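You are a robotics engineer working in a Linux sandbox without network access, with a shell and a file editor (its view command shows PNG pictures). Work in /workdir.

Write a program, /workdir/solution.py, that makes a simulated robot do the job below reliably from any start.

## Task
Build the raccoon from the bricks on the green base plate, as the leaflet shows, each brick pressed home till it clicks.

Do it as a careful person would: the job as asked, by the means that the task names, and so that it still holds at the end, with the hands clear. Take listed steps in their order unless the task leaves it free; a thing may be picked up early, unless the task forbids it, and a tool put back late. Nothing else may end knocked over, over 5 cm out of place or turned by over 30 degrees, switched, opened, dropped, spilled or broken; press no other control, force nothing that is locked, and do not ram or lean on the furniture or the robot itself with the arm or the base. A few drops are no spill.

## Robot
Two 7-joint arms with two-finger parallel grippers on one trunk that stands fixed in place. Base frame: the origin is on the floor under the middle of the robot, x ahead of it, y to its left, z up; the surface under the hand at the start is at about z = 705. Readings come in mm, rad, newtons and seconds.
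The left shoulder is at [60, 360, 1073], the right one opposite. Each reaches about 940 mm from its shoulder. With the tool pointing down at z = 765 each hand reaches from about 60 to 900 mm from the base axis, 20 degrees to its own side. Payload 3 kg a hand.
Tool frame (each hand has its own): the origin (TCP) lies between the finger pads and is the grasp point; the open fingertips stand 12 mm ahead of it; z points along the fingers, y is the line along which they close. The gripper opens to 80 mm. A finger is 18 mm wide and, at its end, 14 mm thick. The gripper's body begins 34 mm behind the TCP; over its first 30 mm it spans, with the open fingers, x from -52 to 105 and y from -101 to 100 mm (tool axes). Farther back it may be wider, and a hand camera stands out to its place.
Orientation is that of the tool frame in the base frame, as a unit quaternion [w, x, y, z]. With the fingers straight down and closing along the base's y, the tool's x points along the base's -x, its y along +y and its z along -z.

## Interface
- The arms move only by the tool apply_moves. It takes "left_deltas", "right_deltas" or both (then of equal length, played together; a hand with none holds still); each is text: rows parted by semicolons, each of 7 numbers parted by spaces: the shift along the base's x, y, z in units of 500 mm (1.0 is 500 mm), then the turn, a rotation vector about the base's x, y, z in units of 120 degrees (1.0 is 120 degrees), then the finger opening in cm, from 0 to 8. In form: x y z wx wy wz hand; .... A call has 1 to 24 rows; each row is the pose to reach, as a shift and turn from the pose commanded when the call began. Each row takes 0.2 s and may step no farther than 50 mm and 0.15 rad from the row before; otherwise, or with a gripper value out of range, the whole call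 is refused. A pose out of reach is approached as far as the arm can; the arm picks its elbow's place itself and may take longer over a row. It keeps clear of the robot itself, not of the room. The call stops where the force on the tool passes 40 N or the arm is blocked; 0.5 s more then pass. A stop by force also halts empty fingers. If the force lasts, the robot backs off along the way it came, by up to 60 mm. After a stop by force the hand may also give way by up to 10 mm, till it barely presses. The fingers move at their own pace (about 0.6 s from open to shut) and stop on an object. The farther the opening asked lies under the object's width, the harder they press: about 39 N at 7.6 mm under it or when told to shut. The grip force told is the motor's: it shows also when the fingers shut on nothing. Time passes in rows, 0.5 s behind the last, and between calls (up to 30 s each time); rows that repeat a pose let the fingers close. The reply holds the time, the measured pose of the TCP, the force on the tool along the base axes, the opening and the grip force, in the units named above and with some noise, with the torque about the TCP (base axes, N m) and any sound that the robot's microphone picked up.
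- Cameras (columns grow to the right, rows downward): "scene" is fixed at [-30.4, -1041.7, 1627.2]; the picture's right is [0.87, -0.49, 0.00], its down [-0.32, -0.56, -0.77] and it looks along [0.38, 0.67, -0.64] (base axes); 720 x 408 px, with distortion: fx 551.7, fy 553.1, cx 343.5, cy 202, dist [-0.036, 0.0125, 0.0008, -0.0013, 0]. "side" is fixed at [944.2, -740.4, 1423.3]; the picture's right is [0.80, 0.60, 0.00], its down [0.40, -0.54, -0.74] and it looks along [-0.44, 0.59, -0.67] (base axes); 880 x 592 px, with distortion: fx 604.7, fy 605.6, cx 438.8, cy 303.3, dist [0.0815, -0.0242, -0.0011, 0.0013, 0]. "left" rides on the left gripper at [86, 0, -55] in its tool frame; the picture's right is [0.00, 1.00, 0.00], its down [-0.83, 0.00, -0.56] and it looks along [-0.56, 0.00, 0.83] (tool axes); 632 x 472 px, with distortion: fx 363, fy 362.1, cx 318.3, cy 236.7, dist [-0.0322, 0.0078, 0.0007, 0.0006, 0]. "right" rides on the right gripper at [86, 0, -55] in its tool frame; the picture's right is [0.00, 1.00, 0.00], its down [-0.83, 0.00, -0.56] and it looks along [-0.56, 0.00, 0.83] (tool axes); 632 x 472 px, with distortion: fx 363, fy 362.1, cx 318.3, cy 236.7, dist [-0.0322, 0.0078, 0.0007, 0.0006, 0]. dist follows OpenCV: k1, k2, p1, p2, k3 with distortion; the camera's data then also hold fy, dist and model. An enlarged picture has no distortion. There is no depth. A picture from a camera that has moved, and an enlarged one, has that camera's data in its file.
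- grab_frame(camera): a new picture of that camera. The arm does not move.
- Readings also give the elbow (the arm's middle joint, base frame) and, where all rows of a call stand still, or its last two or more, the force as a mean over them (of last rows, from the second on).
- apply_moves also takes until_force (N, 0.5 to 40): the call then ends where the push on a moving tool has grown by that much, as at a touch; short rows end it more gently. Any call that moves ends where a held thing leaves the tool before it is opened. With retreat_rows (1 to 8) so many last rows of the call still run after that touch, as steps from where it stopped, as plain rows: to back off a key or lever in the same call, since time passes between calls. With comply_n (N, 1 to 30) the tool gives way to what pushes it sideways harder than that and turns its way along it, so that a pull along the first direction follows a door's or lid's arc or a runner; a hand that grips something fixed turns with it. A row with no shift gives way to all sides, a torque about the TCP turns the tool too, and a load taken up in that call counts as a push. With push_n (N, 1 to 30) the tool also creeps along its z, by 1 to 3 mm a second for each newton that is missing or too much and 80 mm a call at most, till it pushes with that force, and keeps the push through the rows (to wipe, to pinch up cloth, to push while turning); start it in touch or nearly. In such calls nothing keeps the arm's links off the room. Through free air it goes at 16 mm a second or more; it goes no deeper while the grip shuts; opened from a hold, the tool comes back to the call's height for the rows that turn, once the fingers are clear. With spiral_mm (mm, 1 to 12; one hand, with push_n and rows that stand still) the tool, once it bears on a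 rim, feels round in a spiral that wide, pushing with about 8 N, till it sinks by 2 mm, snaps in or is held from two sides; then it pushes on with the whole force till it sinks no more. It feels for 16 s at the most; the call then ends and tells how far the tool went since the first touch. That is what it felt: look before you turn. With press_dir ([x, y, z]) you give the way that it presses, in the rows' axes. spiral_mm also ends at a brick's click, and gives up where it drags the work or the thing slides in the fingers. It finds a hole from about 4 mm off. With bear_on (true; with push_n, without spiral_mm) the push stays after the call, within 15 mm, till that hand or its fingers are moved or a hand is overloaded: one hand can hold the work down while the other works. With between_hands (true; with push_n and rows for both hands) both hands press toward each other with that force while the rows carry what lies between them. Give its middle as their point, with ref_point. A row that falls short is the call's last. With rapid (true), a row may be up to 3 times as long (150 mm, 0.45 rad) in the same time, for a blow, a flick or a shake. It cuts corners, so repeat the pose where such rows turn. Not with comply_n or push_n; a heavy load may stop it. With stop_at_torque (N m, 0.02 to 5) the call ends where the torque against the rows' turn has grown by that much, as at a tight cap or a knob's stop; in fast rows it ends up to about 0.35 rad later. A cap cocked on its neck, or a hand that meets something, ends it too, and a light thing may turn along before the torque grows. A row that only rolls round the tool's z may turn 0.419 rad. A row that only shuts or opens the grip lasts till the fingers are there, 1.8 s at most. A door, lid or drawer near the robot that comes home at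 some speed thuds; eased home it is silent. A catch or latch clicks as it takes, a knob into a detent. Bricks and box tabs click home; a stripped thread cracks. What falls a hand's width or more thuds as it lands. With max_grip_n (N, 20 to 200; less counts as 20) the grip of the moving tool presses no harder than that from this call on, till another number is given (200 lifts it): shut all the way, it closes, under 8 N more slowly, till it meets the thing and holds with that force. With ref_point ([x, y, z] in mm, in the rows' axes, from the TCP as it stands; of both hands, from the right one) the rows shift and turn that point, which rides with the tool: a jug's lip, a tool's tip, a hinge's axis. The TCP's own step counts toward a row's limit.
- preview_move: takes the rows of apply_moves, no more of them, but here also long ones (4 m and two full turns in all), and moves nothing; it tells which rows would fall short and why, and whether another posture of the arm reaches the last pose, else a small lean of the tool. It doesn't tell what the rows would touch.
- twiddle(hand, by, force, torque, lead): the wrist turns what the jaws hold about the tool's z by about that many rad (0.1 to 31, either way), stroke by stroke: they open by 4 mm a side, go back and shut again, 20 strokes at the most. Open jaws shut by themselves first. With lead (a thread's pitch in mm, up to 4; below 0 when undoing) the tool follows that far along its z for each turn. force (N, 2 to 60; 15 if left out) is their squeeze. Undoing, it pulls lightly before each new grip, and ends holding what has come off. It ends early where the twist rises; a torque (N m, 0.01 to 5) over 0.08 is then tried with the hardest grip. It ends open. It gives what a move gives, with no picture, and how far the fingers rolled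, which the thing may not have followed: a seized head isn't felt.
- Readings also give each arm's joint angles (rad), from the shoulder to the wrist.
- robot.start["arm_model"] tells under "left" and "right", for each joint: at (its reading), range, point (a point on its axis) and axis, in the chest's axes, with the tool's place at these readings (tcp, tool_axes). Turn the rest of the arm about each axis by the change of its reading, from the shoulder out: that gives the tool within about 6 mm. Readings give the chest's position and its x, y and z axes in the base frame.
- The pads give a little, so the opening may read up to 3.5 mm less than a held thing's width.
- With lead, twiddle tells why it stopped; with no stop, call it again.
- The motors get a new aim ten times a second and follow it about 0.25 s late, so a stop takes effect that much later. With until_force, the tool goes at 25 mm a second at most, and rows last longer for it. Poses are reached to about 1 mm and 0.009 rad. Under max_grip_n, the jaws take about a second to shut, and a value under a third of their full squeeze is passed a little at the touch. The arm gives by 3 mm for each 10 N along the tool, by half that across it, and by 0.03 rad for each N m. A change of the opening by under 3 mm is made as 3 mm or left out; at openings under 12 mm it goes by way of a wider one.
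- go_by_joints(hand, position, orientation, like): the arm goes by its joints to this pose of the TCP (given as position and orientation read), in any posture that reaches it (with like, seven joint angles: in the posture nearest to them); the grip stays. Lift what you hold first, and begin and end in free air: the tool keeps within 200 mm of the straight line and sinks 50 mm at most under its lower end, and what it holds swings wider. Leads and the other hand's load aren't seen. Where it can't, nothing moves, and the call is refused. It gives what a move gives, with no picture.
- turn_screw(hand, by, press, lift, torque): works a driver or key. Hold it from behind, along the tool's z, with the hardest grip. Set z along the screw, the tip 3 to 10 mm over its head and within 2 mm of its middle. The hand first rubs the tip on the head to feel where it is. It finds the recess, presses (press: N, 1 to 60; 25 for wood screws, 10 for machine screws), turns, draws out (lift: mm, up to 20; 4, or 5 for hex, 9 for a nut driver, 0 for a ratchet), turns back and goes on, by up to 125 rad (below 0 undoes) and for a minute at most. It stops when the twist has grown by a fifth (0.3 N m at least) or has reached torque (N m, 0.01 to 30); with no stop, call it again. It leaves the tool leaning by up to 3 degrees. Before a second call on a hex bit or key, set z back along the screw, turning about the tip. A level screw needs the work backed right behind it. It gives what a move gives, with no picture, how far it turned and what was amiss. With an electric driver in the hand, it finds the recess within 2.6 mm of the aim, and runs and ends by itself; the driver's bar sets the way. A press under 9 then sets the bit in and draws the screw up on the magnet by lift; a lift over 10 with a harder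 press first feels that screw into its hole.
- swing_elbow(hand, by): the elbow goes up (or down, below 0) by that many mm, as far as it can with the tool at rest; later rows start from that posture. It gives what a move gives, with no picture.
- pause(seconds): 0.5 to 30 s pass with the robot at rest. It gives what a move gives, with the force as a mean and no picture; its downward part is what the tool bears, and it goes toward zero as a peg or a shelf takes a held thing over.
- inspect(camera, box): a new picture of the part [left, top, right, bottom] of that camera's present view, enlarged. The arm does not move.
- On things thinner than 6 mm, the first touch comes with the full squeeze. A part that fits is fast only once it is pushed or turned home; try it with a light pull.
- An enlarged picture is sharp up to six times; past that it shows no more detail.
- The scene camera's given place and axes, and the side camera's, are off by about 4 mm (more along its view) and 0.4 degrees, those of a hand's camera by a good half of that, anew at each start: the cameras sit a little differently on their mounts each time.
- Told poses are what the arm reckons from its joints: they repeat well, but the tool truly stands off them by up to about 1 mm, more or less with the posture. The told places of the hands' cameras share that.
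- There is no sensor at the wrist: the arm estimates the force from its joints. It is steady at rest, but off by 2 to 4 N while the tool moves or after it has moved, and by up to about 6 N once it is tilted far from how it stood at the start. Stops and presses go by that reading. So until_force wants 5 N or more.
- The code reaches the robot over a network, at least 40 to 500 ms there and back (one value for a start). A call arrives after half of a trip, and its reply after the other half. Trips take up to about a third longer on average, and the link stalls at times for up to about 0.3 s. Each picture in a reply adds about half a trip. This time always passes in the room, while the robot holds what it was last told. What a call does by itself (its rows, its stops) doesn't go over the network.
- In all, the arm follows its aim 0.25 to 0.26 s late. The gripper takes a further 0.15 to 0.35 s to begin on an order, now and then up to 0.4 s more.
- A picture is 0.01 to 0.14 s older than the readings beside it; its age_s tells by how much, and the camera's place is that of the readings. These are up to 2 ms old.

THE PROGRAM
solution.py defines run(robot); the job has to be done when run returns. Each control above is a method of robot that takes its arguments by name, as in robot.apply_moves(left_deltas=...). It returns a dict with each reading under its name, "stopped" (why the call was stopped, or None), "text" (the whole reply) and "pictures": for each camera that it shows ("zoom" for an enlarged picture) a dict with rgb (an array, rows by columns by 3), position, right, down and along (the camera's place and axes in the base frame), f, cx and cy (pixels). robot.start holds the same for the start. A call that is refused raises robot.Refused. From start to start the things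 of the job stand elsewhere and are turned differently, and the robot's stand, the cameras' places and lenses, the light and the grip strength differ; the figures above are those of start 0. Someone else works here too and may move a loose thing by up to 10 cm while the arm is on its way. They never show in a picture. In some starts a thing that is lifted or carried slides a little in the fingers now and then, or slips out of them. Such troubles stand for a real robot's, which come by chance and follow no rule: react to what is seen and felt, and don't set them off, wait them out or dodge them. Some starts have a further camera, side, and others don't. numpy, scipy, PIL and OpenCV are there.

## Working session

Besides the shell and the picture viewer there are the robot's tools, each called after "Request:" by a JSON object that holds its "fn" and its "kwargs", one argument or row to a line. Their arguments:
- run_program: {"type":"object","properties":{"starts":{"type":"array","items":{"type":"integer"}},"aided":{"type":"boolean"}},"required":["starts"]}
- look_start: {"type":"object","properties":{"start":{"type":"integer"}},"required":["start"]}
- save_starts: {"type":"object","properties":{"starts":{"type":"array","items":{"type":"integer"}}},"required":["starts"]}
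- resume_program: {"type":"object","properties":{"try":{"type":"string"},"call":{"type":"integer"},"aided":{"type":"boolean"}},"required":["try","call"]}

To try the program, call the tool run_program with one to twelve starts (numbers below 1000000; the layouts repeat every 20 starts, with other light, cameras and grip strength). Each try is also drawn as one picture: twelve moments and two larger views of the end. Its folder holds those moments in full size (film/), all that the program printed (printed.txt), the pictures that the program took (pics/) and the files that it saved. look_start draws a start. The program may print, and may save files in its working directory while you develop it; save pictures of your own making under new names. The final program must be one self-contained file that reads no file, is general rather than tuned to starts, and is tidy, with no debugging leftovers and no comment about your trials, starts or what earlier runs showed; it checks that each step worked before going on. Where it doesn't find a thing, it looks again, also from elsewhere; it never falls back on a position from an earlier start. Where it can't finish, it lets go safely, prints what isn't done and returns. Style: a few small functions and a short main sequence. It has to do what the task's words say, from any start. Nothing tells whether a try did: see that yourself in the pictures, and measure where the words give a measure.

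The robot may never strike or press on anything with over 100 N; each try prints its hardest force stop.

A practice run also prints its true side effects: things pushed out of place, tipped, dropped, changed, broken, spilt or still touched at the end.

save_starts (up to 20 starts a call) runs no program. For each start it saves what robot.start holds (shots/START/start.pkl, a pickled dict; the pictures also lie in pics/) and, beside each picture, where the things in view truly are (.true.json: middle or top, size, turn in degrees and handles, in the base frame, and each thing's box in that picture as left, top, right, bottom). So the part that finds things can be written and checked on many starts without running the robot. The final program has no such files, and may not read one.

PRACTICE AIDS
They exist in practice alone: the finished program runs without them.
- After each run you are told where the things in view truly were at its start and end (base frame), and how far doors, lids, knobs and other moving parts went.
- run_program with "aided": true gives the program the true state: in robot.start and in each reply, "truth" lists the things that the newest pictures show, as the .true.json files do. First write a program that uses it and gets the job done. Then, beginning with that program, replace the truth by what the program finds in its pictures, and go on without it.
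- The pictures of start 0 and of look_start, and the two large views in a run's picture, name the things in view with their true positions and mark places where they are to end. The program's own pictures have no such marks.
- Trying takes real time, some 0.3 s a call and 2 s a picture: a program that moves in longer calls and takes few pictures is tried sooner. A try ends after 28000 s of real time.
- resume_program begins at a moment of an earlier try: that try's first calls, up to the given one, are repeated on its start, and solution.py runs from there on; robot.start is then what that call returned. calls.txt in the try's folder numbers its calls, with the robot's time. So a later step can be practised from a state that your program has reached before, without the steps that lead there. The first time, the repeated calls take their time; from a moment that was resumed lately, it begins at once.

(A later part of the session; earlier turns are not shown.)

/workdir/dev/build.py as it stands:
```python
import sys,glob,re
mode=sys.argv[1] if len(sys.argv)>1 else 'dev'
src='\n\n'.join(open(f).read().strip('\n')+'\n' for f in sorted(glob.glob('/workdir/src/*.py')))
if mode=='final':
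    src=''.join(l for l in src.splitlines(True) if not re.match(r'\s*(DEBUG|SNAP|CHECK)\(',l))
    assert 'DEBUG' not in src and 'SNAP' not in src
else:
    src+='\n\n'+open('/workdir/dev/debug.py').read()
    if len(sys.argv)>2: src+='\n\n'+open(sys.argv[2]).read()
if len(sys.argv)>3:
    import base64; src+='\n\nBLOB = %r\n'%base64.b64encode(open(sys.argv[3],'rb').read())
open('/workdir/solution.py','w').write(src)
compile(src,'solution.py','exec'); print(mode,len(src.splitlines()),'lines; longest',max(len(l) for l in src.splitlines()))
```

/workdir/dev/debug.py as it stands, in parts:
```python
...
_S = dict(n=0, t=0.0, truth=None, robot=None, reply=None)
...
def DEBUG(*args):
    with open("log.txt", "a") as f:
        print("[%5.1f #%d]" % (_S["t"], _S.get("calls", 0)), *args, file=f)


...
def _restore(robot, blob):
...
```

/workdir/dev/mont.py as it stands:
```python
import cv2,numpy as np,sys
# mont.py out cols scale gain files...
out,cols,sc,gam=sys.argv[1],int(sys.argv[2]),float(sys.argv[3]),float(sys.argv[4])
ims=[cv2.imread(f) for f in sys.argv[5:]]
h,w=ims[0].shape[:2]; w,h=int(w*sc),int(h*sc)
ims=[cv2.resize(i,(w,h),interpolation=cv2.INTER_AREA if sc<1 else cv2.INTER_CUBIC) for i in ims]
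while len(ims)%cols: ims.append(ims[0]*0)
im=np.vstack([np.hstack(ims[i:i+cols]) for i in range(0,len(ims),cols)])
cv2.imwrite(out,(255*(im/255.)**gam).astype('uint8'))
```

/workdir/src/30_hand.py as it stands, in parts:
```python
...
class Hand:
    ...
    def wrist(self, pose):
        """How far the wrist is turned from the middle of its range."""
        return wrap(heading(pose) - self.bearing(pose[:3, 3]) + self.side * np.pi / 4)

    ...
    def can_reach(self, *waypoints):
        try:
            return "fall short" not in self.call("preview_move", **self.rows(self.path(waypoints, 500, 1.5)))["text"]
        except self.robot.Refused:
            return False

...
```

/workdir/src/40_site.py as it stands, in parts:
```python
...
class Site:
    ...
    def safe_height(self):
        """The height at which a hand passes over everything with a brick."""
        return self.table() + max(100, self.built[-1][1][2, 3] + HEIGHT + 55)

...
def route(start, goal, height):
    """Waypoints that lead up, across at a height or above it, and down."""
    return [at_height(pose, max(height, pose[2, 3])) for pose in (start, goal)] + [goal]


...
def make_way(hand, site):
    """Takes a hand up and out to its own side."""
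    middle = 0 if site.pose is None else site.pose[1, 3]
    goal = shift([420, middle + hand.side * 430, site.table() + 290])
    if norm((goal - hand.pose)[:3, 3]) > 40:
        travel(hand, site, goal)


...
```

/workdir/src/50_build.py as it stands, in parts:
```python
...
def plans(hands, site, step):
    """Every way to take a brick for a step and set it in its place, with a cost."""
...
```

```bash
cd /workdir
for s in 0 1 2 3 4 5; do echo "== $s"; grep -E 'SETBACK|PROBE|HARD|LOOSE|END|move #|calibrate|heard in|plate q|load q|plate moved' runs/015_start$s/log.txt | cut -c1-260; done
```

```text
== 0
[ 23.4 #16] calibrate left 4 [ 1.43 -0.02 -2.46 -0.   -0.   -0.    0.09  1.44  1.92  0.01] worst 2.3
[ 53.9 #36] calibrate right 4 [ 0.32  0.85  5.67 -0.   -0.    0.   -1.29 -1.16  1.1   0.  ] worst 1.6
[ 70.0 #48] LOOSE 14 [('2x4', np.float32(0.0)), ('2x2', np.float32(0.43)), ('2x4', np.float32(0.47)), ('2x2', np.float32(0.33)), ('2x6', np.float32(-0.85)), ('2x3', np.float32(-0.88)), ('slope', np.float32(-0.94)), ('slope', np.float32(-0.08)), ('2x6', np.floa
[ 89.9 #67]   PROBE black 2x3 (0, 0) [-0.03  0.04  2.83  0.49 -0.13  0.09] F [-0.5 -1.1 16.2] held [  1.04   0.46 -20.26]
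[120.3 #96]   PROBE black 2x3 (0, 0) [ 0.04  0.04  2.93  0.12 -0.47 -0.12] F [-1.9  2.6 13.1] held [ -0.09   0.9  -20.4 ]
[173.8 #149]   PROBE grey 2x6 (0, 0) [ 0.01 -0.05  2.92 -0.04  0.03 -0.01] F [-3.  -0.3 18.1] held [ -0.79   0.34 -19.78]
[238.3 #205]   PROBE grey slope (0, 0) [-0.28 -0.04 -0.17  0.16  0.17 -0.01] F [-1.1 -2.6 13.9] held [  0.59   0.4  -21.13]
[338.2 #307]   PROBE white 2x4 (0, 0) [-0.01  0.09  2.95  0.19  0.16  0.08] F [-2.4  5.7 14.6] held [ -0.15   0.08 -20.37]
[375.0 #343]   PROBE black 2x6 (0, 0) [0.03 0.16 2.71 0.32 0.12 0.07] F [-2.9  2.8 14.2] held [ -0.54   0.28 -21.22]
[406.6 #376]   PROBE grey 2x4 (0, 0) [0.1  0.1  2.75 0.2  0.22 0.1 ] F [-1.3  0.9 13.6] held [ -0.4    0.04 -20.19]
[442.2 #409]   PROBE black slope (0, 0) [ 0.29  0.06 -0.02 -0.14  0.29 -0.08] F [-3.  -2.1 14.4] held [ -3.72   0.33 -19.54]
[485.0 #447] END todo 0 calls 447 real 799 cpu 32
== 1
[ 21.3 #16] calibrate left 4 [ 0.23 -2.45  0.3  -0.    0.    0.   -1.01  1.28 -0.74 -0.  ] worst 1.1
[ 50.5 #36] calibrate right 4 [ 0.83 -0.31  2.8  -0.   -0.    0.    1.54  0.42  1.26 -0.  ] worst 0.9
[ 65.5 #48] LOOSE 14 [('2x4', np.float32(0.44)), ('2x4', np.float32(0.06)), ('2x2', np.float32(0.38)), ('2x2', np.float32(0.42)), ('2x6', np.float32(-0.88)), ('2x3', np.float32(-0.84)), ('slope', np.float32(-0.91)), ('2x6', np.float32(0.02)), ('slope', np.floa
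[ 83.3 #68]   PROBE black 2x3 (0, 0) [-0.19  0.02  2.88 -0.25  0.06  0.09] F [ 2.7  2.3 13.3] held [  1.37  -0.67 -21.76]
[ 99.4 #83]   move #83 right goal [ 407.22 -463.98  732.3 ] miss [-0.07 -1.    9.9  -0.   -0.09 -0.08] F [-1.6  0.   2. ] op 42.0 {'until_force': 12} ["stopped in row 1 (right hand): the force on the tool changed by as much as was asked; the commanded pose now
[ 99.4 #83] SETBACK the fingers met something beside the brick
[117.7 #99]   move #99 right goal [ 406.67 -464.45  732.87] miss [-0.3  -1.04  9.33 -0.15 -0.01 -0.09] F [-0.8 -0.4  2.4] op 42.0 {'until_force': 12} ["stopped in row 1 (right hand): the force on the tool changed by as much as was asked; the commanded pose now
[117.7 #99] SETBACK the fingers met something beside the brick
[135.9 #115]   move #115 right goal [ 406.94 -469.82  732.11] miss [-0.16 -0.36 10.39  0.    0.23  0.08] F [-0.5  0.3 -0.3] op 42.0 {'until_force': 12} ["stopped in row 1 (right hand): the force on the tool changed by as much as was asked; the commanded pose n
[135.9 #115] SETBACK the fingers met something beside the brick
[149.1 #127] END todo 13 calls 127 real 226 cpu 31
== 2
[ 22.3 #15] calibrate left 4 [-1.76 -1.43 -1.2   0.    0.   -0.   -3.16 -0.16  1.2   0.  ] worst 0.9
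[ 51.5 #35] calibrate right 4 [-0.36 -0.46 -2.7  -0.   -0.   -0.    1.38 -1.83  0.76 -0.  ] worst 1.4
[ 67.9 #48] LOOSE 14 [('2x4', np.float32(0.48)), ('2x4', np.float32(0.04)), ('2x2', np.float32(0.38)), ('2x2', np.float32(0.45)), ('2x6', np.float32(-0.99)), ('slope', np.float32(-1.07)), ('2x3', np.float32(-0.95)), ('slope', np.float32(-0.12)), ('2x6', np.flo
[ 78.5 #57] plate q 0.75 stray 0.000 filled 0.99 [453.84 -65.91 705.48  -0.    -0.    -0.09]
[ 80.1 #60] plate q 0.71 stray 0.000 filled 0.98 [453.76 -65.88 705.46   0.    -0.    -0.09]
[ 85.8 #67] plate q 0.73 stray 0.000 filled 0.98 [454.06 -65.65 705.37  -0.    -0.    -0.08]
[ 85.8 #67]   PROBE black 2x3 (0, 0) [ 0.24 -0.03  2.84 -0.42 -0.25 -0.03] F [ 0.  -1.8 16.5] held [ -1.03  -0.66 -20.65]
[ 87.8 #71] plate q 0.73 stray 0.000 filled 0.98 [453.82 -65.45 705.46  -0.    -0.    -0.08]
[105.9 #85]   plate moved [-1.98  2.18 -1.3   0.01 -0.01  0.2 ]
[113.5 #95]   PROBE black 2x3 (0, 0) [-0.06  0.06  2.79 -0.23 -0.11 -0.08] F [-3.2  3.9 16. ] held [  0.77  -0.7  -20.47]
[154.7 #136]   load q 0.85 moved [-0.27 -0.92 -2.55  0.03  0.11 -0.06]
[161.4 #146]   PROBE grey 2x6 (0, 0) [-0.07  0.07  3.13 -0.   -0.21  0.04] F [-1.3 -2.6 14.2] held [  1.21  -0.68 -23.13]
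[191.0 #177]   PROBE white 2x2 (0, 0) [ 0.03 -0.02  2.35 -0.16 -0.08  0.07] F [-2.6  1.1 13.6] held [ -0.73   0.17 -20.67]
[210.8 #194]   load q 0.89 moved [ 0.76  0.6  -4.5  -0.14 -1.8  -0.14]
[210.8 #195]   plate moved [ 1.73 -1.62  1.05 -0.03 -0.11 -0.22]
[247.5 #231]   load q 0.68 moved [ 0.29  0.02 -0.18  0.06  0.09  0.02]
[247.5 #231]   load q 0.68 moved [ 0.28  0.02 -0.17  0.06  0.1   0.02]
[273.9 #256]   PROBE grey slope (0, 0) [-0.17 -0.14  1.2  -0.    0.03  0.14] F [-1.5 -0.9 13.3] held [ -2.7    0.68 -19.63]
[299.4 #277]   plate moved [-2.02  1.52 -0.92  0.02  0.12  0.18]
[306.1 #286]   PROBE black slope (0, 0) [ 0.84  0.18  2.2  -0.31  0.08  0.33] F [-1.7  1.7 13.2] held [ -3.08   0.32 -20.65]
[331.4 #315]   PROBE white 2x4 (0, 0) [-0.06  0.04  2.94  0.01  0.02 -0.09] F [-0.6  3.4 17. ] held [ -0.68   0.16 -20.85]
[357.4 #344]   PROBE black 2x6 (0, 0) [-0.02  0.24  3.14 -0.07 -0.28 -0.01] F [-2.3  2.1 13.6] held [ -0.39   0.34 -20.59]
[383.8 #373]   PROBE grey 2x4 (0, 0) [-0.08  0.01  3.17 -0.22 -0.17 -0.04] F [-1.5  0.6 13.4] held [ -0.17   0.17 -21.05]
[404.9 #393]   plate moved [ 1.75 -0.97  1.96 -0.06 -0.09 -0.19]
[442.1 #432]   PROBE black slope (0, 0) [ 1.2   0.06 -0.21 -0.04 -0.27  0.14] F [-3.9 -2.7 14.3] held [ -1.42  -0.64 -20.32]
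[450.1 #440] END todo 0 calls 440 real 746 cpu 33
== 3
[ 26.2 #14] calibrate left 4 [-1.53  0.32 -7.73  0.    0.    0.    0.42 -0.44  8.06 -0.  ] worst 1.5
[ 58.7 #34] calibrate right 4 [-1.05  0.94 -1.55 -0.   -0.    0.    0.54 -0.94  1.69 -0.  ] worst 0.8
[ 75.7 #46] LOOSE 14 [('2x4', np.float32(0.38)), ('2x4', np.float32(-0.05)), ('2x2', np.float32(0.36)), ('2x2', np.float32(0.4)), ('2x6', np.float32(-0.85)), ('slope', np.float32(-0.84)), ('2x3', np.float32(-0.81)), ('2x6', np.float32(-0.07)), ('2x3', np.float
[ 96.2 #65]   PROBE black 2x3 (0, 0) [ 0.09  0.02  2.86  0.1   0.07 -0.2 ] F [-1.9  2.7 13.9] held [  0.11  -0.75 -20.55]
[126.7 #92]   PROBE black 2x3 (0, 0) [-0.23  0.09  2.91 -0.12 -0.04 -0.01] F [-2.5 -3.3 13.3] held [  0.26  -0.82 -20.19]
[182.1 #146]   PROBE grey 2x6 (0, 0) [-0.05 -0.04  2.99 -0.26  0.01 -0.  ] F [-2.9 -2.7 14.6] held [  1.17  -0.22 -20.01]
[206.2 #167]   plate moved [ 0.94 -1.23 -2.02 -0.08  0.04  0.08]
[245.0 #204]   PROBE grey slope (0, 0) [ 0.13 -0.01 -0.17 -0.09 -0.55  0.02] F [-2.6 -2.5 14.4] held [  2.78  -0.53 -21.02]
[267.9 #221]   load q 0.86 moved [ 0.25  0.69 -3.14  0.01 -0.56  0.23]
[267.9 #222]   plate moved [ 1.29 -1.02 -2.24 -0.1   0.    0.07]
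[298.3 #247]   plate moved [-0.69  0.96  2.34  0.07 -0.03 -0.06]
[337.2 #284]   PROBE black slope (0, 0) [-0.34 -0.05 -0.62 -0.08 -0.03  0.06] F [ 0.  -0.8 14.7] held [  3.97  -0.19 -20.14]
[369.3 #313]   PROBE white 2x4 (0, 0) [ 0.22  0.09  3.27  0.3  -0.07 -0.01] F [-1.4  2.9 13.3] held [ -0.24   0.27 -20.03]
[400.0 #342]   PROBE black 2x6 (0, 0) [-0.03 -0.02  3.2   0.38 -0.01 -0.02] F [-3.9  2.5 13.4] held [ -0.07  -0.2  -19.88]
[431.4 #372]   PROBE grey 2x4 (0, 0) [-0.06  0.04  2.82  0.08  0.25  0.05] F [-2.7  4.3 15.5] held [ -0.34   0.14 -20.24]
[463.9 #403]   PROBE black slope (0, 0) [ 0.32 -0.01  0.01 -0.2   0.04 -0.11] F [-3.   1.7 14.2] held [ -3.81   0.05 -19.72]
[473.4 #431] SETBACK no black slope brick is in reach
== 4
[ 25.1 #16] calibrate left 4 [-1.09 -0.64  1.76 -0.    0.   -0.   -0.09 -0.86 -1.76  0.  ] worst 1.3
[ 60.7 #36] calibrate right 4 [ 0.44 -0.41  4.29 -0.01 -0.   -0.    1.45  2.69  1.25 -0.  ] worst 1.0
[ 80.9 #49] LOOSE 14 [('2x4', np.float32(0.44)), ('2x4', np.float32(0.01)), ('2x2', np.float32(0.4)), ('2x2', np.float32(0.33)), ('2x6', np.float32(-0.8)), ('2x3', np.float32(-0.82)), ('slope', np.float32(-0.89)), ('slope', np.float32(0.03)), ('2x6', np.float3
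[ 85.1 #52] SETBACK the brick is no longer where it was seen
[122.9 #81]   PROBE black 2x3 (0, 0) [0.09 0.19 2.97 0.01 0.12 0.01] F [-2.  -0.6 13.7] held [ -1.31  -1.2  -20.3 ]
[150.2 #100]   plate moved [ 3.09  0.43 -1.66  0.08  0.04  0.15]
[161.6 #111]   PROBE black 2x3 (0, 0) [ 0.17  0.02  2.71  0.08 -0.26 -0.12] F [-1.5  3.9 14.8] held [ -0.23  -0.56 -20.19]
[186.5 #129]   plate moved [-2.95 -0.15  1.75 -0.03 -0.03 -0.12]
[223.3 #162]   PROBE grey 2x6 (0, 0) [-0.04  0.03  2.98  0.05  0.09 -0.01] F [-2.6 -0.5 14.9] held [  1.01   0.16 -20.22]
[249.1 #181]   plate moved [ 2.72  0.34 -1.39  0.08  0.02  0.1 ]
[283.6 #206]   plate moved [-2.65 -0.15  1.55 -0.08 -0.04 -0.09]
[296.1 #218]   PROBE grey slope (0, 0) [-0.3  -0.01 -0.2   0.04  0.04  0.13] F [-3.4  0.7 15.9] held [  3.72   0.14 -21.09]
[319.4 #235]   plate moved [ 2.72  0.48 -1.8   0.12  0.11  0.12]
[331.9 #246]   load q 0.68 moved [ 0.14  0.03 -0.08  0.05  0.01  0.  ]
[331.9 #246]   load q 0.69 moved [ 0.12  0.03 -0.07  0.05  0.02  0.  ]
[354.5 #261]   plate moved [-2.52 -0.44  1.68 -0.11 -0.12 -0.11]
[414.7 #310]   plate moved [ 2.75  0.25 -1.63  0.07  0.12  0.07]
[426.5 #321]   PROBE white 2x4 (0, 0) [ 0.    0.18  3.02  0.13 -0.1   0.1 ] F [-3.7  4.4 14.4] held [  0.08   0.57 -20.9 ]
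[460.2 #350]   PROBE black 2x6 (0, 0) [-0.18  0.18  3.14  0.02 -0.26  0.16] F [-3.   4.  13.2] held [  0.14   0.25 -20.29]
[496.2 #381]   PROBE grey 2x4 (0, 0) [0.17 0.14 2.75 0.25 0.08 0.17] F [-3.3  3.5 13.9] held [  0.14   0.21 -20.57]
[524.9 #401]   plate moved [-2.79 -0.58  1.37 -0.05  0.02 -0.1 ]
[558.8 #427]   plate moved [ 2.48  0.39 -1.67  0.03  0.04  0.12]
[572.4 #440]   PROBE black slope (0, 0) [ 0.7   0.15 -0.35  0.11 -0.21  0.1 ] F [-2.5  2.3 13.4] held [ -2.19   0.39 -21.  ]
[586.9 #450] END todo 0 calls 450 real 912 cpu 37
== 5
[ 22.5 #16] calibrate left 4 [-0.75  2.11 -2.97  0.    0.    0.    0.33 -1.    3.84 -0.  ] worst 0.7
[ 53.9 #36] calibrate right 4 [-0.35  0.78 -1.4   0.   -0.    0.    1.51 -1.38  2.55 -0.  ] worst 1.0
[ 74.1 #52] LOOSE 14 [('2x4', np.float32(0.42)), ('2x4', np.float32(0.04)), ('2x2', np.float32(0.41)), ('2x2', np.float32(0.4)), ('2x6', np.float32(-0.92)), ('2x3', np.float32(-0.84)), ('slope', np.float32(-0.99)), ('2x6', np.float32(-0.01)), ('slope', np.floa
[ 95.1 #70]   PROBE black 2x3 (0, 0) [ 0.01  0.1   2.81  0.28 -0.04 -0.01] F [-1.4  2.1 14.1] held [  0.98  -1.02 -21.28]
[119.4 #96]   PROBE black 2x3 (0, 0) [ 0.1   0.11  2.73  0.01  0.22 -0.01] F [-2.   1.2 15.3] held [  0.67  -1.05 -20.44]
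[165.5 #144]   PROBE grey 2x6 (0, 0) [ 0.07 -0.    3.21  0.24  0.   -0.01] F [-1.7  1.8 14. ] held [ -0.23  -0.59 -20.3 ]
[204.7 #182]   move #182 right goal [ 337.15 -630.54  726.57] miss [-0.57 -0.02  4.54  0.2  -0.08  0.1 ] F [ 1.1  4.  -0.2] op 42.0 {'until_force': 12} ["stopped in row 1 (right hand): the force on the tool changed by as much as was asked; the commanded pose n
[204.7 #182] SETBACK the fingers met something beside the brick
[218.8 #195]   move #195 right goal [ 337.03 -630.61  726.59] miss [ 0.06 -0.15  4.41  0.3  -0.03 -0.16] F [ 0.8  0.2 -1.3] op 41.8 {'until_force': 12} ["stopped in row 1 (right hand): the force on the tool changed by as much as was asked; the commanded pose n
[218.8 #195] SETBACK the fingers met something beside the brick
[233.0 #208]   move #208 right goal [ 337.12 -630.67  726.64] miss [-0.39  0.48  4.76 -0.   -0.2   0.09] F [-0.5  1.4  0.2] op 42.0 {'until_force': 12} ["stopped in row 1 (right hand): the force on the tool changed by as much as was asked; the commanded pose n
[233.0 #208] SETBACK the fingers met something beside the brick
[243.7 #217] END todo 9 calls 217 real 420 cpu 30
```

View /workdir/runs/015_start0/film.png

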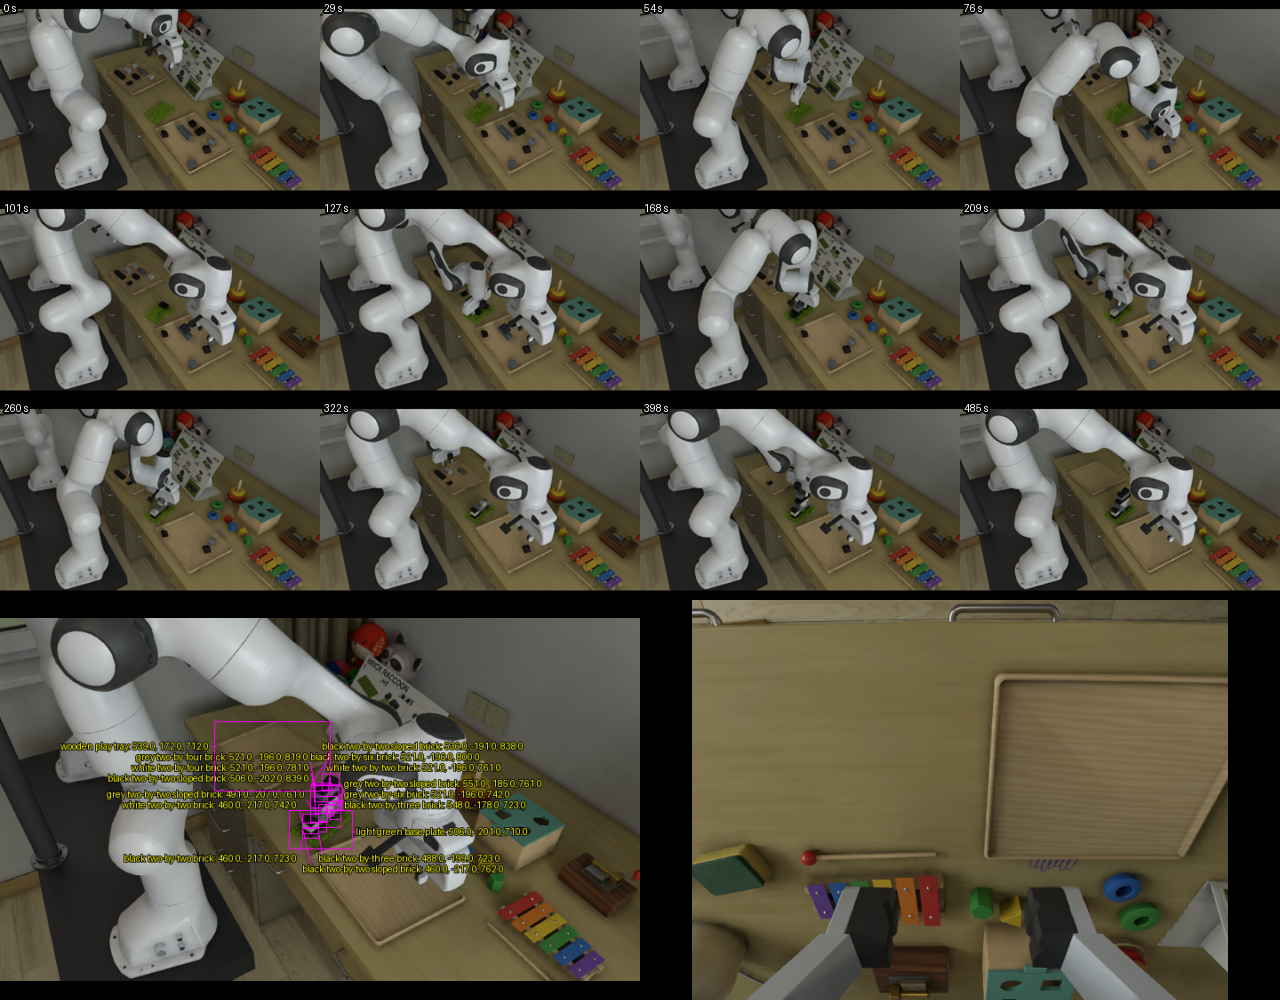

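```bash
cd /workdir && ls runs/015_start3/state_* | sort -t_ -k3 -n | tail -2; cat > dev/e5.py <<'E'
def run(robot):
    hands, site = _restore(robot, BLOB)
    step = site.todo[0]
    for plan in sorted(plans(hands, site, step), key=lambda plan: plan.cost)[:24:2]:
        for hand in hands:
            if hand is not plan.hand:
                make_way(hand, site)
        take, put = plan.brick.pose @ plan.grip, site.pose @ step.pose @ plan.seat
        height = site.safe_height()
        ok = plan.hand.can_reach(*route(plan.hand.aim, take, height), *route(take, put, height))
        DEBUG(plan.hand.name, "%.1f" % plan.cost, np.degrees([plan.hand.wrist(plan.hand.aim), plan.hand.wrist(take), plan.hand.wrist(put)]), take[:3, 3], put[:3, 3], height, ok, _S["reply"]["text"][:500])
E
tail -5 runs/015_start3/log.txt | cut -c1-200; for s in 0 2 3 4; do grep -h 'hover q' runs/015_start$s/log.txt | awk '{printf "%s ", $NF}'; echo; done; grep -h SEATED runs/015_start[0234]/log.txt | cut -c14-150 | grep slope
```

```text
runs/015_start3/state_382.pkl
runs/015_start3/state_410.pkl
[463.9 #403]   PROBE black slope (0, 0) [ 0.32 -0.01  0.01 -0.2   0.04 -0.11] F [-3.   1.7 14.2] held [ -3.81   0.05 -19.72]
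[465.6 #404]     press F [-2.8  2.4 17.8] click op 31.0
[465.6 #406]   SEATED black slope True F [-2.8  2.4 17.8] [ 0.15 -0.01 -0.06 -0.15  0.87 -0.13] held [ -4.54   0.04 -19.37] flip 1.0
[469.6 #410]   VERIFY q 0.85 [ 1.08  0.05 -1.8  -0.02  1.04 -0.15] clicks 13
[473.4 #431] SETBACK no black slope brick is in reach
711.3 710.7 710.9 710.7 711.0 711.4 711.5 711.1 710.9 711.0 711.1 711.0 711.0 711.0 
711.2 711.0 710.9 711.7 711.2 711.4 710.6 710.9 710.7 710.7 711.2 710.7 705.2 710.8 
710.2 711.9 711.8 712.0 710.3 712.3 710.3 711.9 712.2 710.1 709.9 710.0 709.6 
711.6 711.4 709.8 711.1 711.4 709.8 711.5 709.8 710.9 711.0 709.7 709.9 709.8 711.1 709.4 
  SEATED grey slope True F [-3.2 -2.5 24.7] [-0.28 -0.02 -0.52  0.15 -0.77 -0.05] held [  0.32   0.41 -21.08] flip -1.0
  SEATED grey slope True F [-0.7 -0.5 10.2] [ 0.32  0.08 -0.03  0.08  0.27 -0.  ] held [ -2.99   0.73 -20.73] flip 1.0
  SEATED black slope True F [-5.2 -1.2 19.8] [-0.19 -0.12 -0.45 -0.08 -0.28 -0.18] held [  3.32   0.31 -20.94] flip -1.0
  SEATED black slope True F [-1.5 -0.9 16.6] [ 0.27  0.02 -0.04 -0.18  0.26 -0.12] held [ -3.92   0.26 -19.51] flip 1.0
  SEATED black slope True F [-2.2  2.  14.2] [ 0.72  0.11 -0.5   0.28  0.44  0.17] held [ -3.65   0.43 -20.52] flip 1.0
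  SEATED grey slope True F [-0.3 -2.8 13.6] [ 0.27  0.18  0.11 -0.03  0.02 -0.1 ] held [  1.79   0.91 -24.8 ] flip -1.0
  SEATED grey slope True F [-1.8 -3.  21.8] [ 0.14 -0.17 -0.02 -0.02  0.49  0.04] held [ -2.74   0.62 -20.06] flip 1.0
  SEATED black slope True F [-0.4 -0.8 17. ] [ 0.16  0.19  0.05 -0.39 -0.53  0.2 ] held [ -3.59   0.22 -20.55] flip 1.0
  SEATED black slope True F [-2.7 -2.7 12.5] [-0.35 -0.06 -0.64  0.12 -0.35 -0.18] held [  3.96  -0.84 -20.87] flip -1.0
  SEATED black slope True F [-1.4 -3.3 16.6] [ 1.3   0.05 -0.3  -0.03 -0.2   0.07] held [ -1.25  -0.74 -20.44] flip 1.0
  SEATED grey slope True F [-2.  -1.6 19.2] [ 0.1  -0.06 -0.37 -0.17 -1.01  0.1 ] held [  2.67  -0.6  -21.  ] flip -1.0
  SEATED grey slope True F [-0.5 -2.7 14.1] [0.15 0.13 0.06 0.28 0.47 0.11] held [ -2.76  -0.14 -20.15] flip 1.0
  SEATED black slope True F [-0.1 -1.8 25.2] [-0.35 -0.15 -0.86 -0.17 -1.15  0.19] held [  3.36  -0.26 -20.25] flip -1.0
  SEATED black slope True F [-2.8  2.4 17.8] [ 0.15 -0.01 -0.06 -0.15  0.87 -0.13] held [ -4.54   0.04 -19.37] flip 1.0
  SEATED grey slope True F [-1.6  0.5 14.4] [-0.32 -0.01 -0.24  0.05 -0.18  0.1 ] held [  3.69   0.02 -21.13] flip -1.0
  SEATED grey slope True F [ 0.4 -0.3 11.5] [ 0.2  -0.02 -0.01  0.02  0.37  0.  ] held [ -3.75  -0.29 -19.67] flip 1.0
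  SEATED black slope True F [-1.7  1.  14.2] [-0.15 -0.09 -0.38 -0.06 -0.14  0.31] held [  2.96   0.29 -20.57] flip -1.0
  SEATED black slope True F [ 0.4 -0.5 11.4] [ 0.31  0.07 -0.04 -0.27  0.01  0.09] held [ -2.52   0.15 -19.61] flip 1.0
  SEATED black slope True F [-2.9  2.5 20.7] [ 0.64  0.2  -0.47  0.22  0.11  0.2 ] held [ -2.13   0.49 -20.87] flip 1.0
```

```bash
cd /workdir && python3 dev/build.py dev dev/e5.py runs/015_start3/state_410.pkl; ls runs/015_start2/s*_c43*; python3 dev/mont.py dev/a.jpg 2 1.4 1 runs/015_start2/s*_c43[1-5]_load.jpg runs/015_start4/s*_c439_load.jpg runs/015_start2/s*_c194_load.jpg
```

```text
dev 935 lines; longest 3138
runs/015_start2/s022_c43_recognise.jpg
runs/015_start2/s154_c431_load.jpg
runs/015_start2/s155_c432_plate.jpg
runs/015_start2/s156_c434_load.jpg
runs/015_start2/s157_c435_plate.jpg
runs/015_start2/s158_c439_plate.jpg
```

Request:
{"fn": "resume_program", "kwargs": {
  "try": "015_start3",
  "call": 410
}}

```text
start 3: the program ran to its end; ended at 475 s after 11 calls; force stops 0; side effects: none; picture: runs/016_start3/film.png
truly, at the start (base frame, mm): light green base plate middle [488.0, 44.0, 710.0], turned 2.0 degrees; black two-by-three brick middle [541.0, 311.0, 723.0], turned 95.0 degrees; black two-by-three brick middle [449.0, -319.0, 723.0], turned 83.0 degrees; black two-by-two brick middle [587.0, -265.0, 723.0], turned 33.0 degrees; grey two-by-six brick middle [528.0, -277.0, 723.0], turned 84.0 degrees; white two-by-two brick middle [618.0, 251.0, 723.0], turned 89.0 degrees; white two-by-two brick middle [605.0, 424.0, 723.0], turned 90.0 degrees; grey two-by-two sloped brick middle [611.0, -333.0, 723.0], turned 28.0 degrees; grey two-by-two sloped brick middle [522.0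, -449.0, 723.0], turned -108.0 degrees; black two-by-two sloped brick middle [471.0, 280.0, 723.0], turned 95.0 degrees; white two-by-four brick middle [534.0, 403.0, 723.0], turned -85.0 degrees; black two-by-six brick middle [466.0, 389.0, 723.0], turned -87.0 degrees; grey two-by-four brick middle [608.0, 338.0, 723.0], turned 94.0 degrees; black two-by-two sloped brick middle [559.0, -404.0, 723.0], turned 85.0 degrees; black two-by-two sloped brick middle [439.0, -249.0, 723.0], turned -165.0 degrees; wooden play tray middle [547.0, 324.0, 712.0], turned -87.0 degrees
truly, at the end (base frame, mm): light green base plate middle [491.0, 44.0, 710.0], turned 2.0 degrees; black two-by-three brick middle [538.0, 54.0, 723.0], turned 92.0 degrees; black two-by-three brick middle [475.0, 51.0, 723.0], turned 92.0 degrees; black two-by-two brick middle [443.0, 42.0, 723.0], turned 2.0 degrees; grey two-by-six brick middle [507.0, 45.0, 742.0], turned 2.0 degrees; white two-by-two brick middle [507.0, 45.0, 762.0], turned -178.0 degrees; white two-by-two brick middle [443.0, 42.0, 742.0], turned 92.0 degrees; grey two-by-two sloped brick middle [539.0, 46.0, 762.0], turned 2.0 degrees; grey two-by-two sloped brick middle [475.0, 43.0, 762.0], turned -178.0 degrees; black two-by-two sloped brick middle [523.0, 45.0, 838.0], turned -178.0 degrees; white two-by-four brick middle [507.0, 45.0, 781.0], turned 2.0 degrees; black two-by-six brick middle [507.0, 45.0, 800.0], turned 2.0 degrees; grey two-by-four brick middle [507.0, 45.0, 819.0], turned -178.0 degrees; black two-by-two sloped brick middle [443.0, 42.0, 761.0], turned 2.0 degrees; black two-by-two sloped brick middle [439.0, -249.0, 723.0], turned -165.0 degrees; wooden play tray middle [530.0, -326.0, 712.0],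 turned -98.0 degrees
truly, parts that move: left birch drawer slides from 0 (shut) to 304 (open) mm: 0 at the start, 0 to 0 on the way, 0 at the end
```

View /workdir/dev/a.jpg

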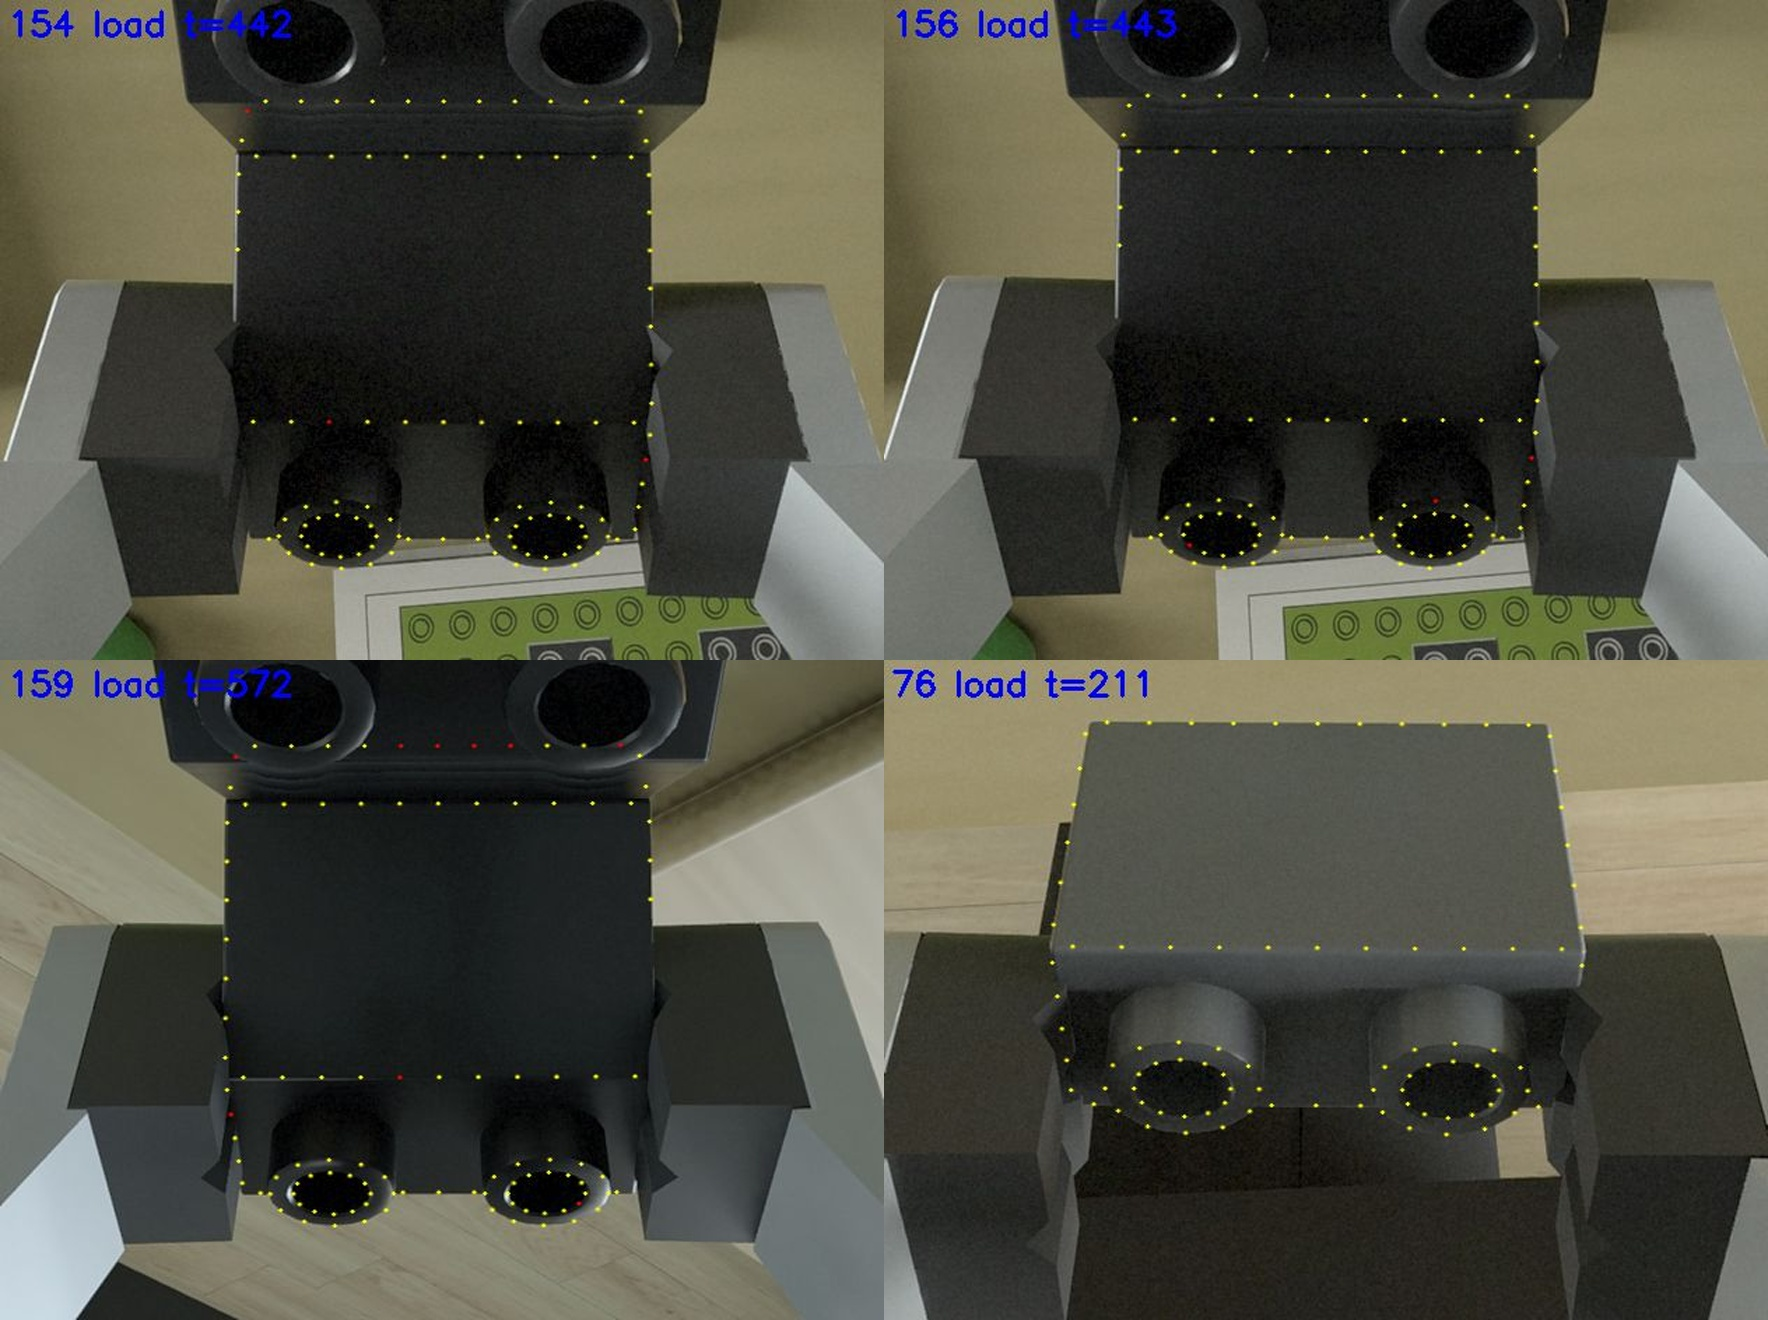

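```bash
cd /workdir; cut -c1-520 runs/016_start3/log.txt
```

```text
[473.0 #412] right 0.6 [-40.94 -46.14  94.17] [ 443.22 -249.85  732.01] [487.24  43.64 846.5 ] 900.200445201353 False right hand would fall short: row 6, 7 (row 6: joint 7 at its end (1 is at the shoulder); short by 30.0 mm and 0.96 rad; another posture of the arm reaches the last pose)
[473.0 #413] right 2.1 [-40.94 -46.13  93.98] [ 446.12 -249.07  732.  ] [484.24  43.51 846.5 ] 900.200445201353 False right hand would fall short: row 6, 7 (row 6: joint 7 at its end (1 is at the shoulder); short by 30.0 mm and 0.96 rad; another posture of the arm reaches the last pose)
[473.0 #414] right 2.3 [-40.94 133.86 -85.83] [ 443.22 -249.85  732.01] [487.24  43.64 846.5 ] 900.200445201353 False right hand would fall short: row 4, 5, 6, 7 (row 4: joint 2, 7 at its end (1 is at the shoulder); short by 3.0 mm and 0.157 rad; another posture of the arm reaches the last pose)
[473.0 #415] left 3.2 [ 27.48 -62.02  83.86] [ 440.32 -250.62  732.02] [490.24  43.78 846.5 ] 900.200445201353 False left hand would fall short: row 3, 4, 5 (row 3: the arm would meet the other arm; short by 12.0 mm and 0.052 rad; another posture of the arm reaches the last pose)
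[473.0 #416] right 3.6 [-40.94 -46.12  93.79] [ 449.01 -248.3   731.99] [481.24  43.38 846.5 ] 900.200445201353 False right hand would fall short: row 6, 7 (row 6: joint 7 at its end (1 is at the shoulder); short by 29.0 mm and 0.96 rad; another posture of the arm reaches the last pose)
[473.0 #417] right 3.8 [-40.94 133.87 -86.02] [ 446.12 -249.07  732.  ] [484.24  43.51 846.5 ] 900.200445201353 False right hand would fall short: row 4, 5, 6, 7 (row 4: joint 2, 7 at its end (1 is at the shoulder); short by 3.0 mm and 0.157 rad; another posture of the arm reaches the last pose)
[473.0 #418] left 4.5 [ 27.48 117.98 -96.14] [ 440.32 -250.62  732.02] [490.24  43.78 846.5 ] 900.200445201353 False left hand would fall short: row 3, 4, 5 (row 3: the arm would meet the other arm; short by 13.0 mm and 0.0 rad; another posture of the arm reaches the last pose)
[473.0 #419] left 4.7 [ 27.48 -61.79  83.66] [ 437.42 -251.39  732.03] [493.23  43.91 846.5 ] 900.200445201353 False left hand would fall short: row 3, 4, 5 (row 3: the arm would meet the other arm; short by 15.0 mm and 0.052 rad; another posture of the arm reaches the last pose)
[473.0 #420] right 5.3 [-40.94 133.88 -86.21] [ 449.01 -248.3   731.99] [481.24  43.38 846.5 ] 900.200445201353 False right hand would fall short: row 4, 5, 6, 7 (row 4: joint 2, 7 at its end (1 is at the shoulder); short by 2.0 mm and 0.175 rad; another posture of the arm reaches the last pose)
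[473.0 #421] left 6.0 [ 27.48 118.21 -96.34] [ 437.42 -251.39  732.03] [493.23  43.91 846.5 ] 900.200445201353 False left hand would fall short: row 3, 4, 5, 6 (row 3: the arm would meet the other arm; short by 14.0 mm and 0.0 rad; another posture of the arm reaches the last pose)
```

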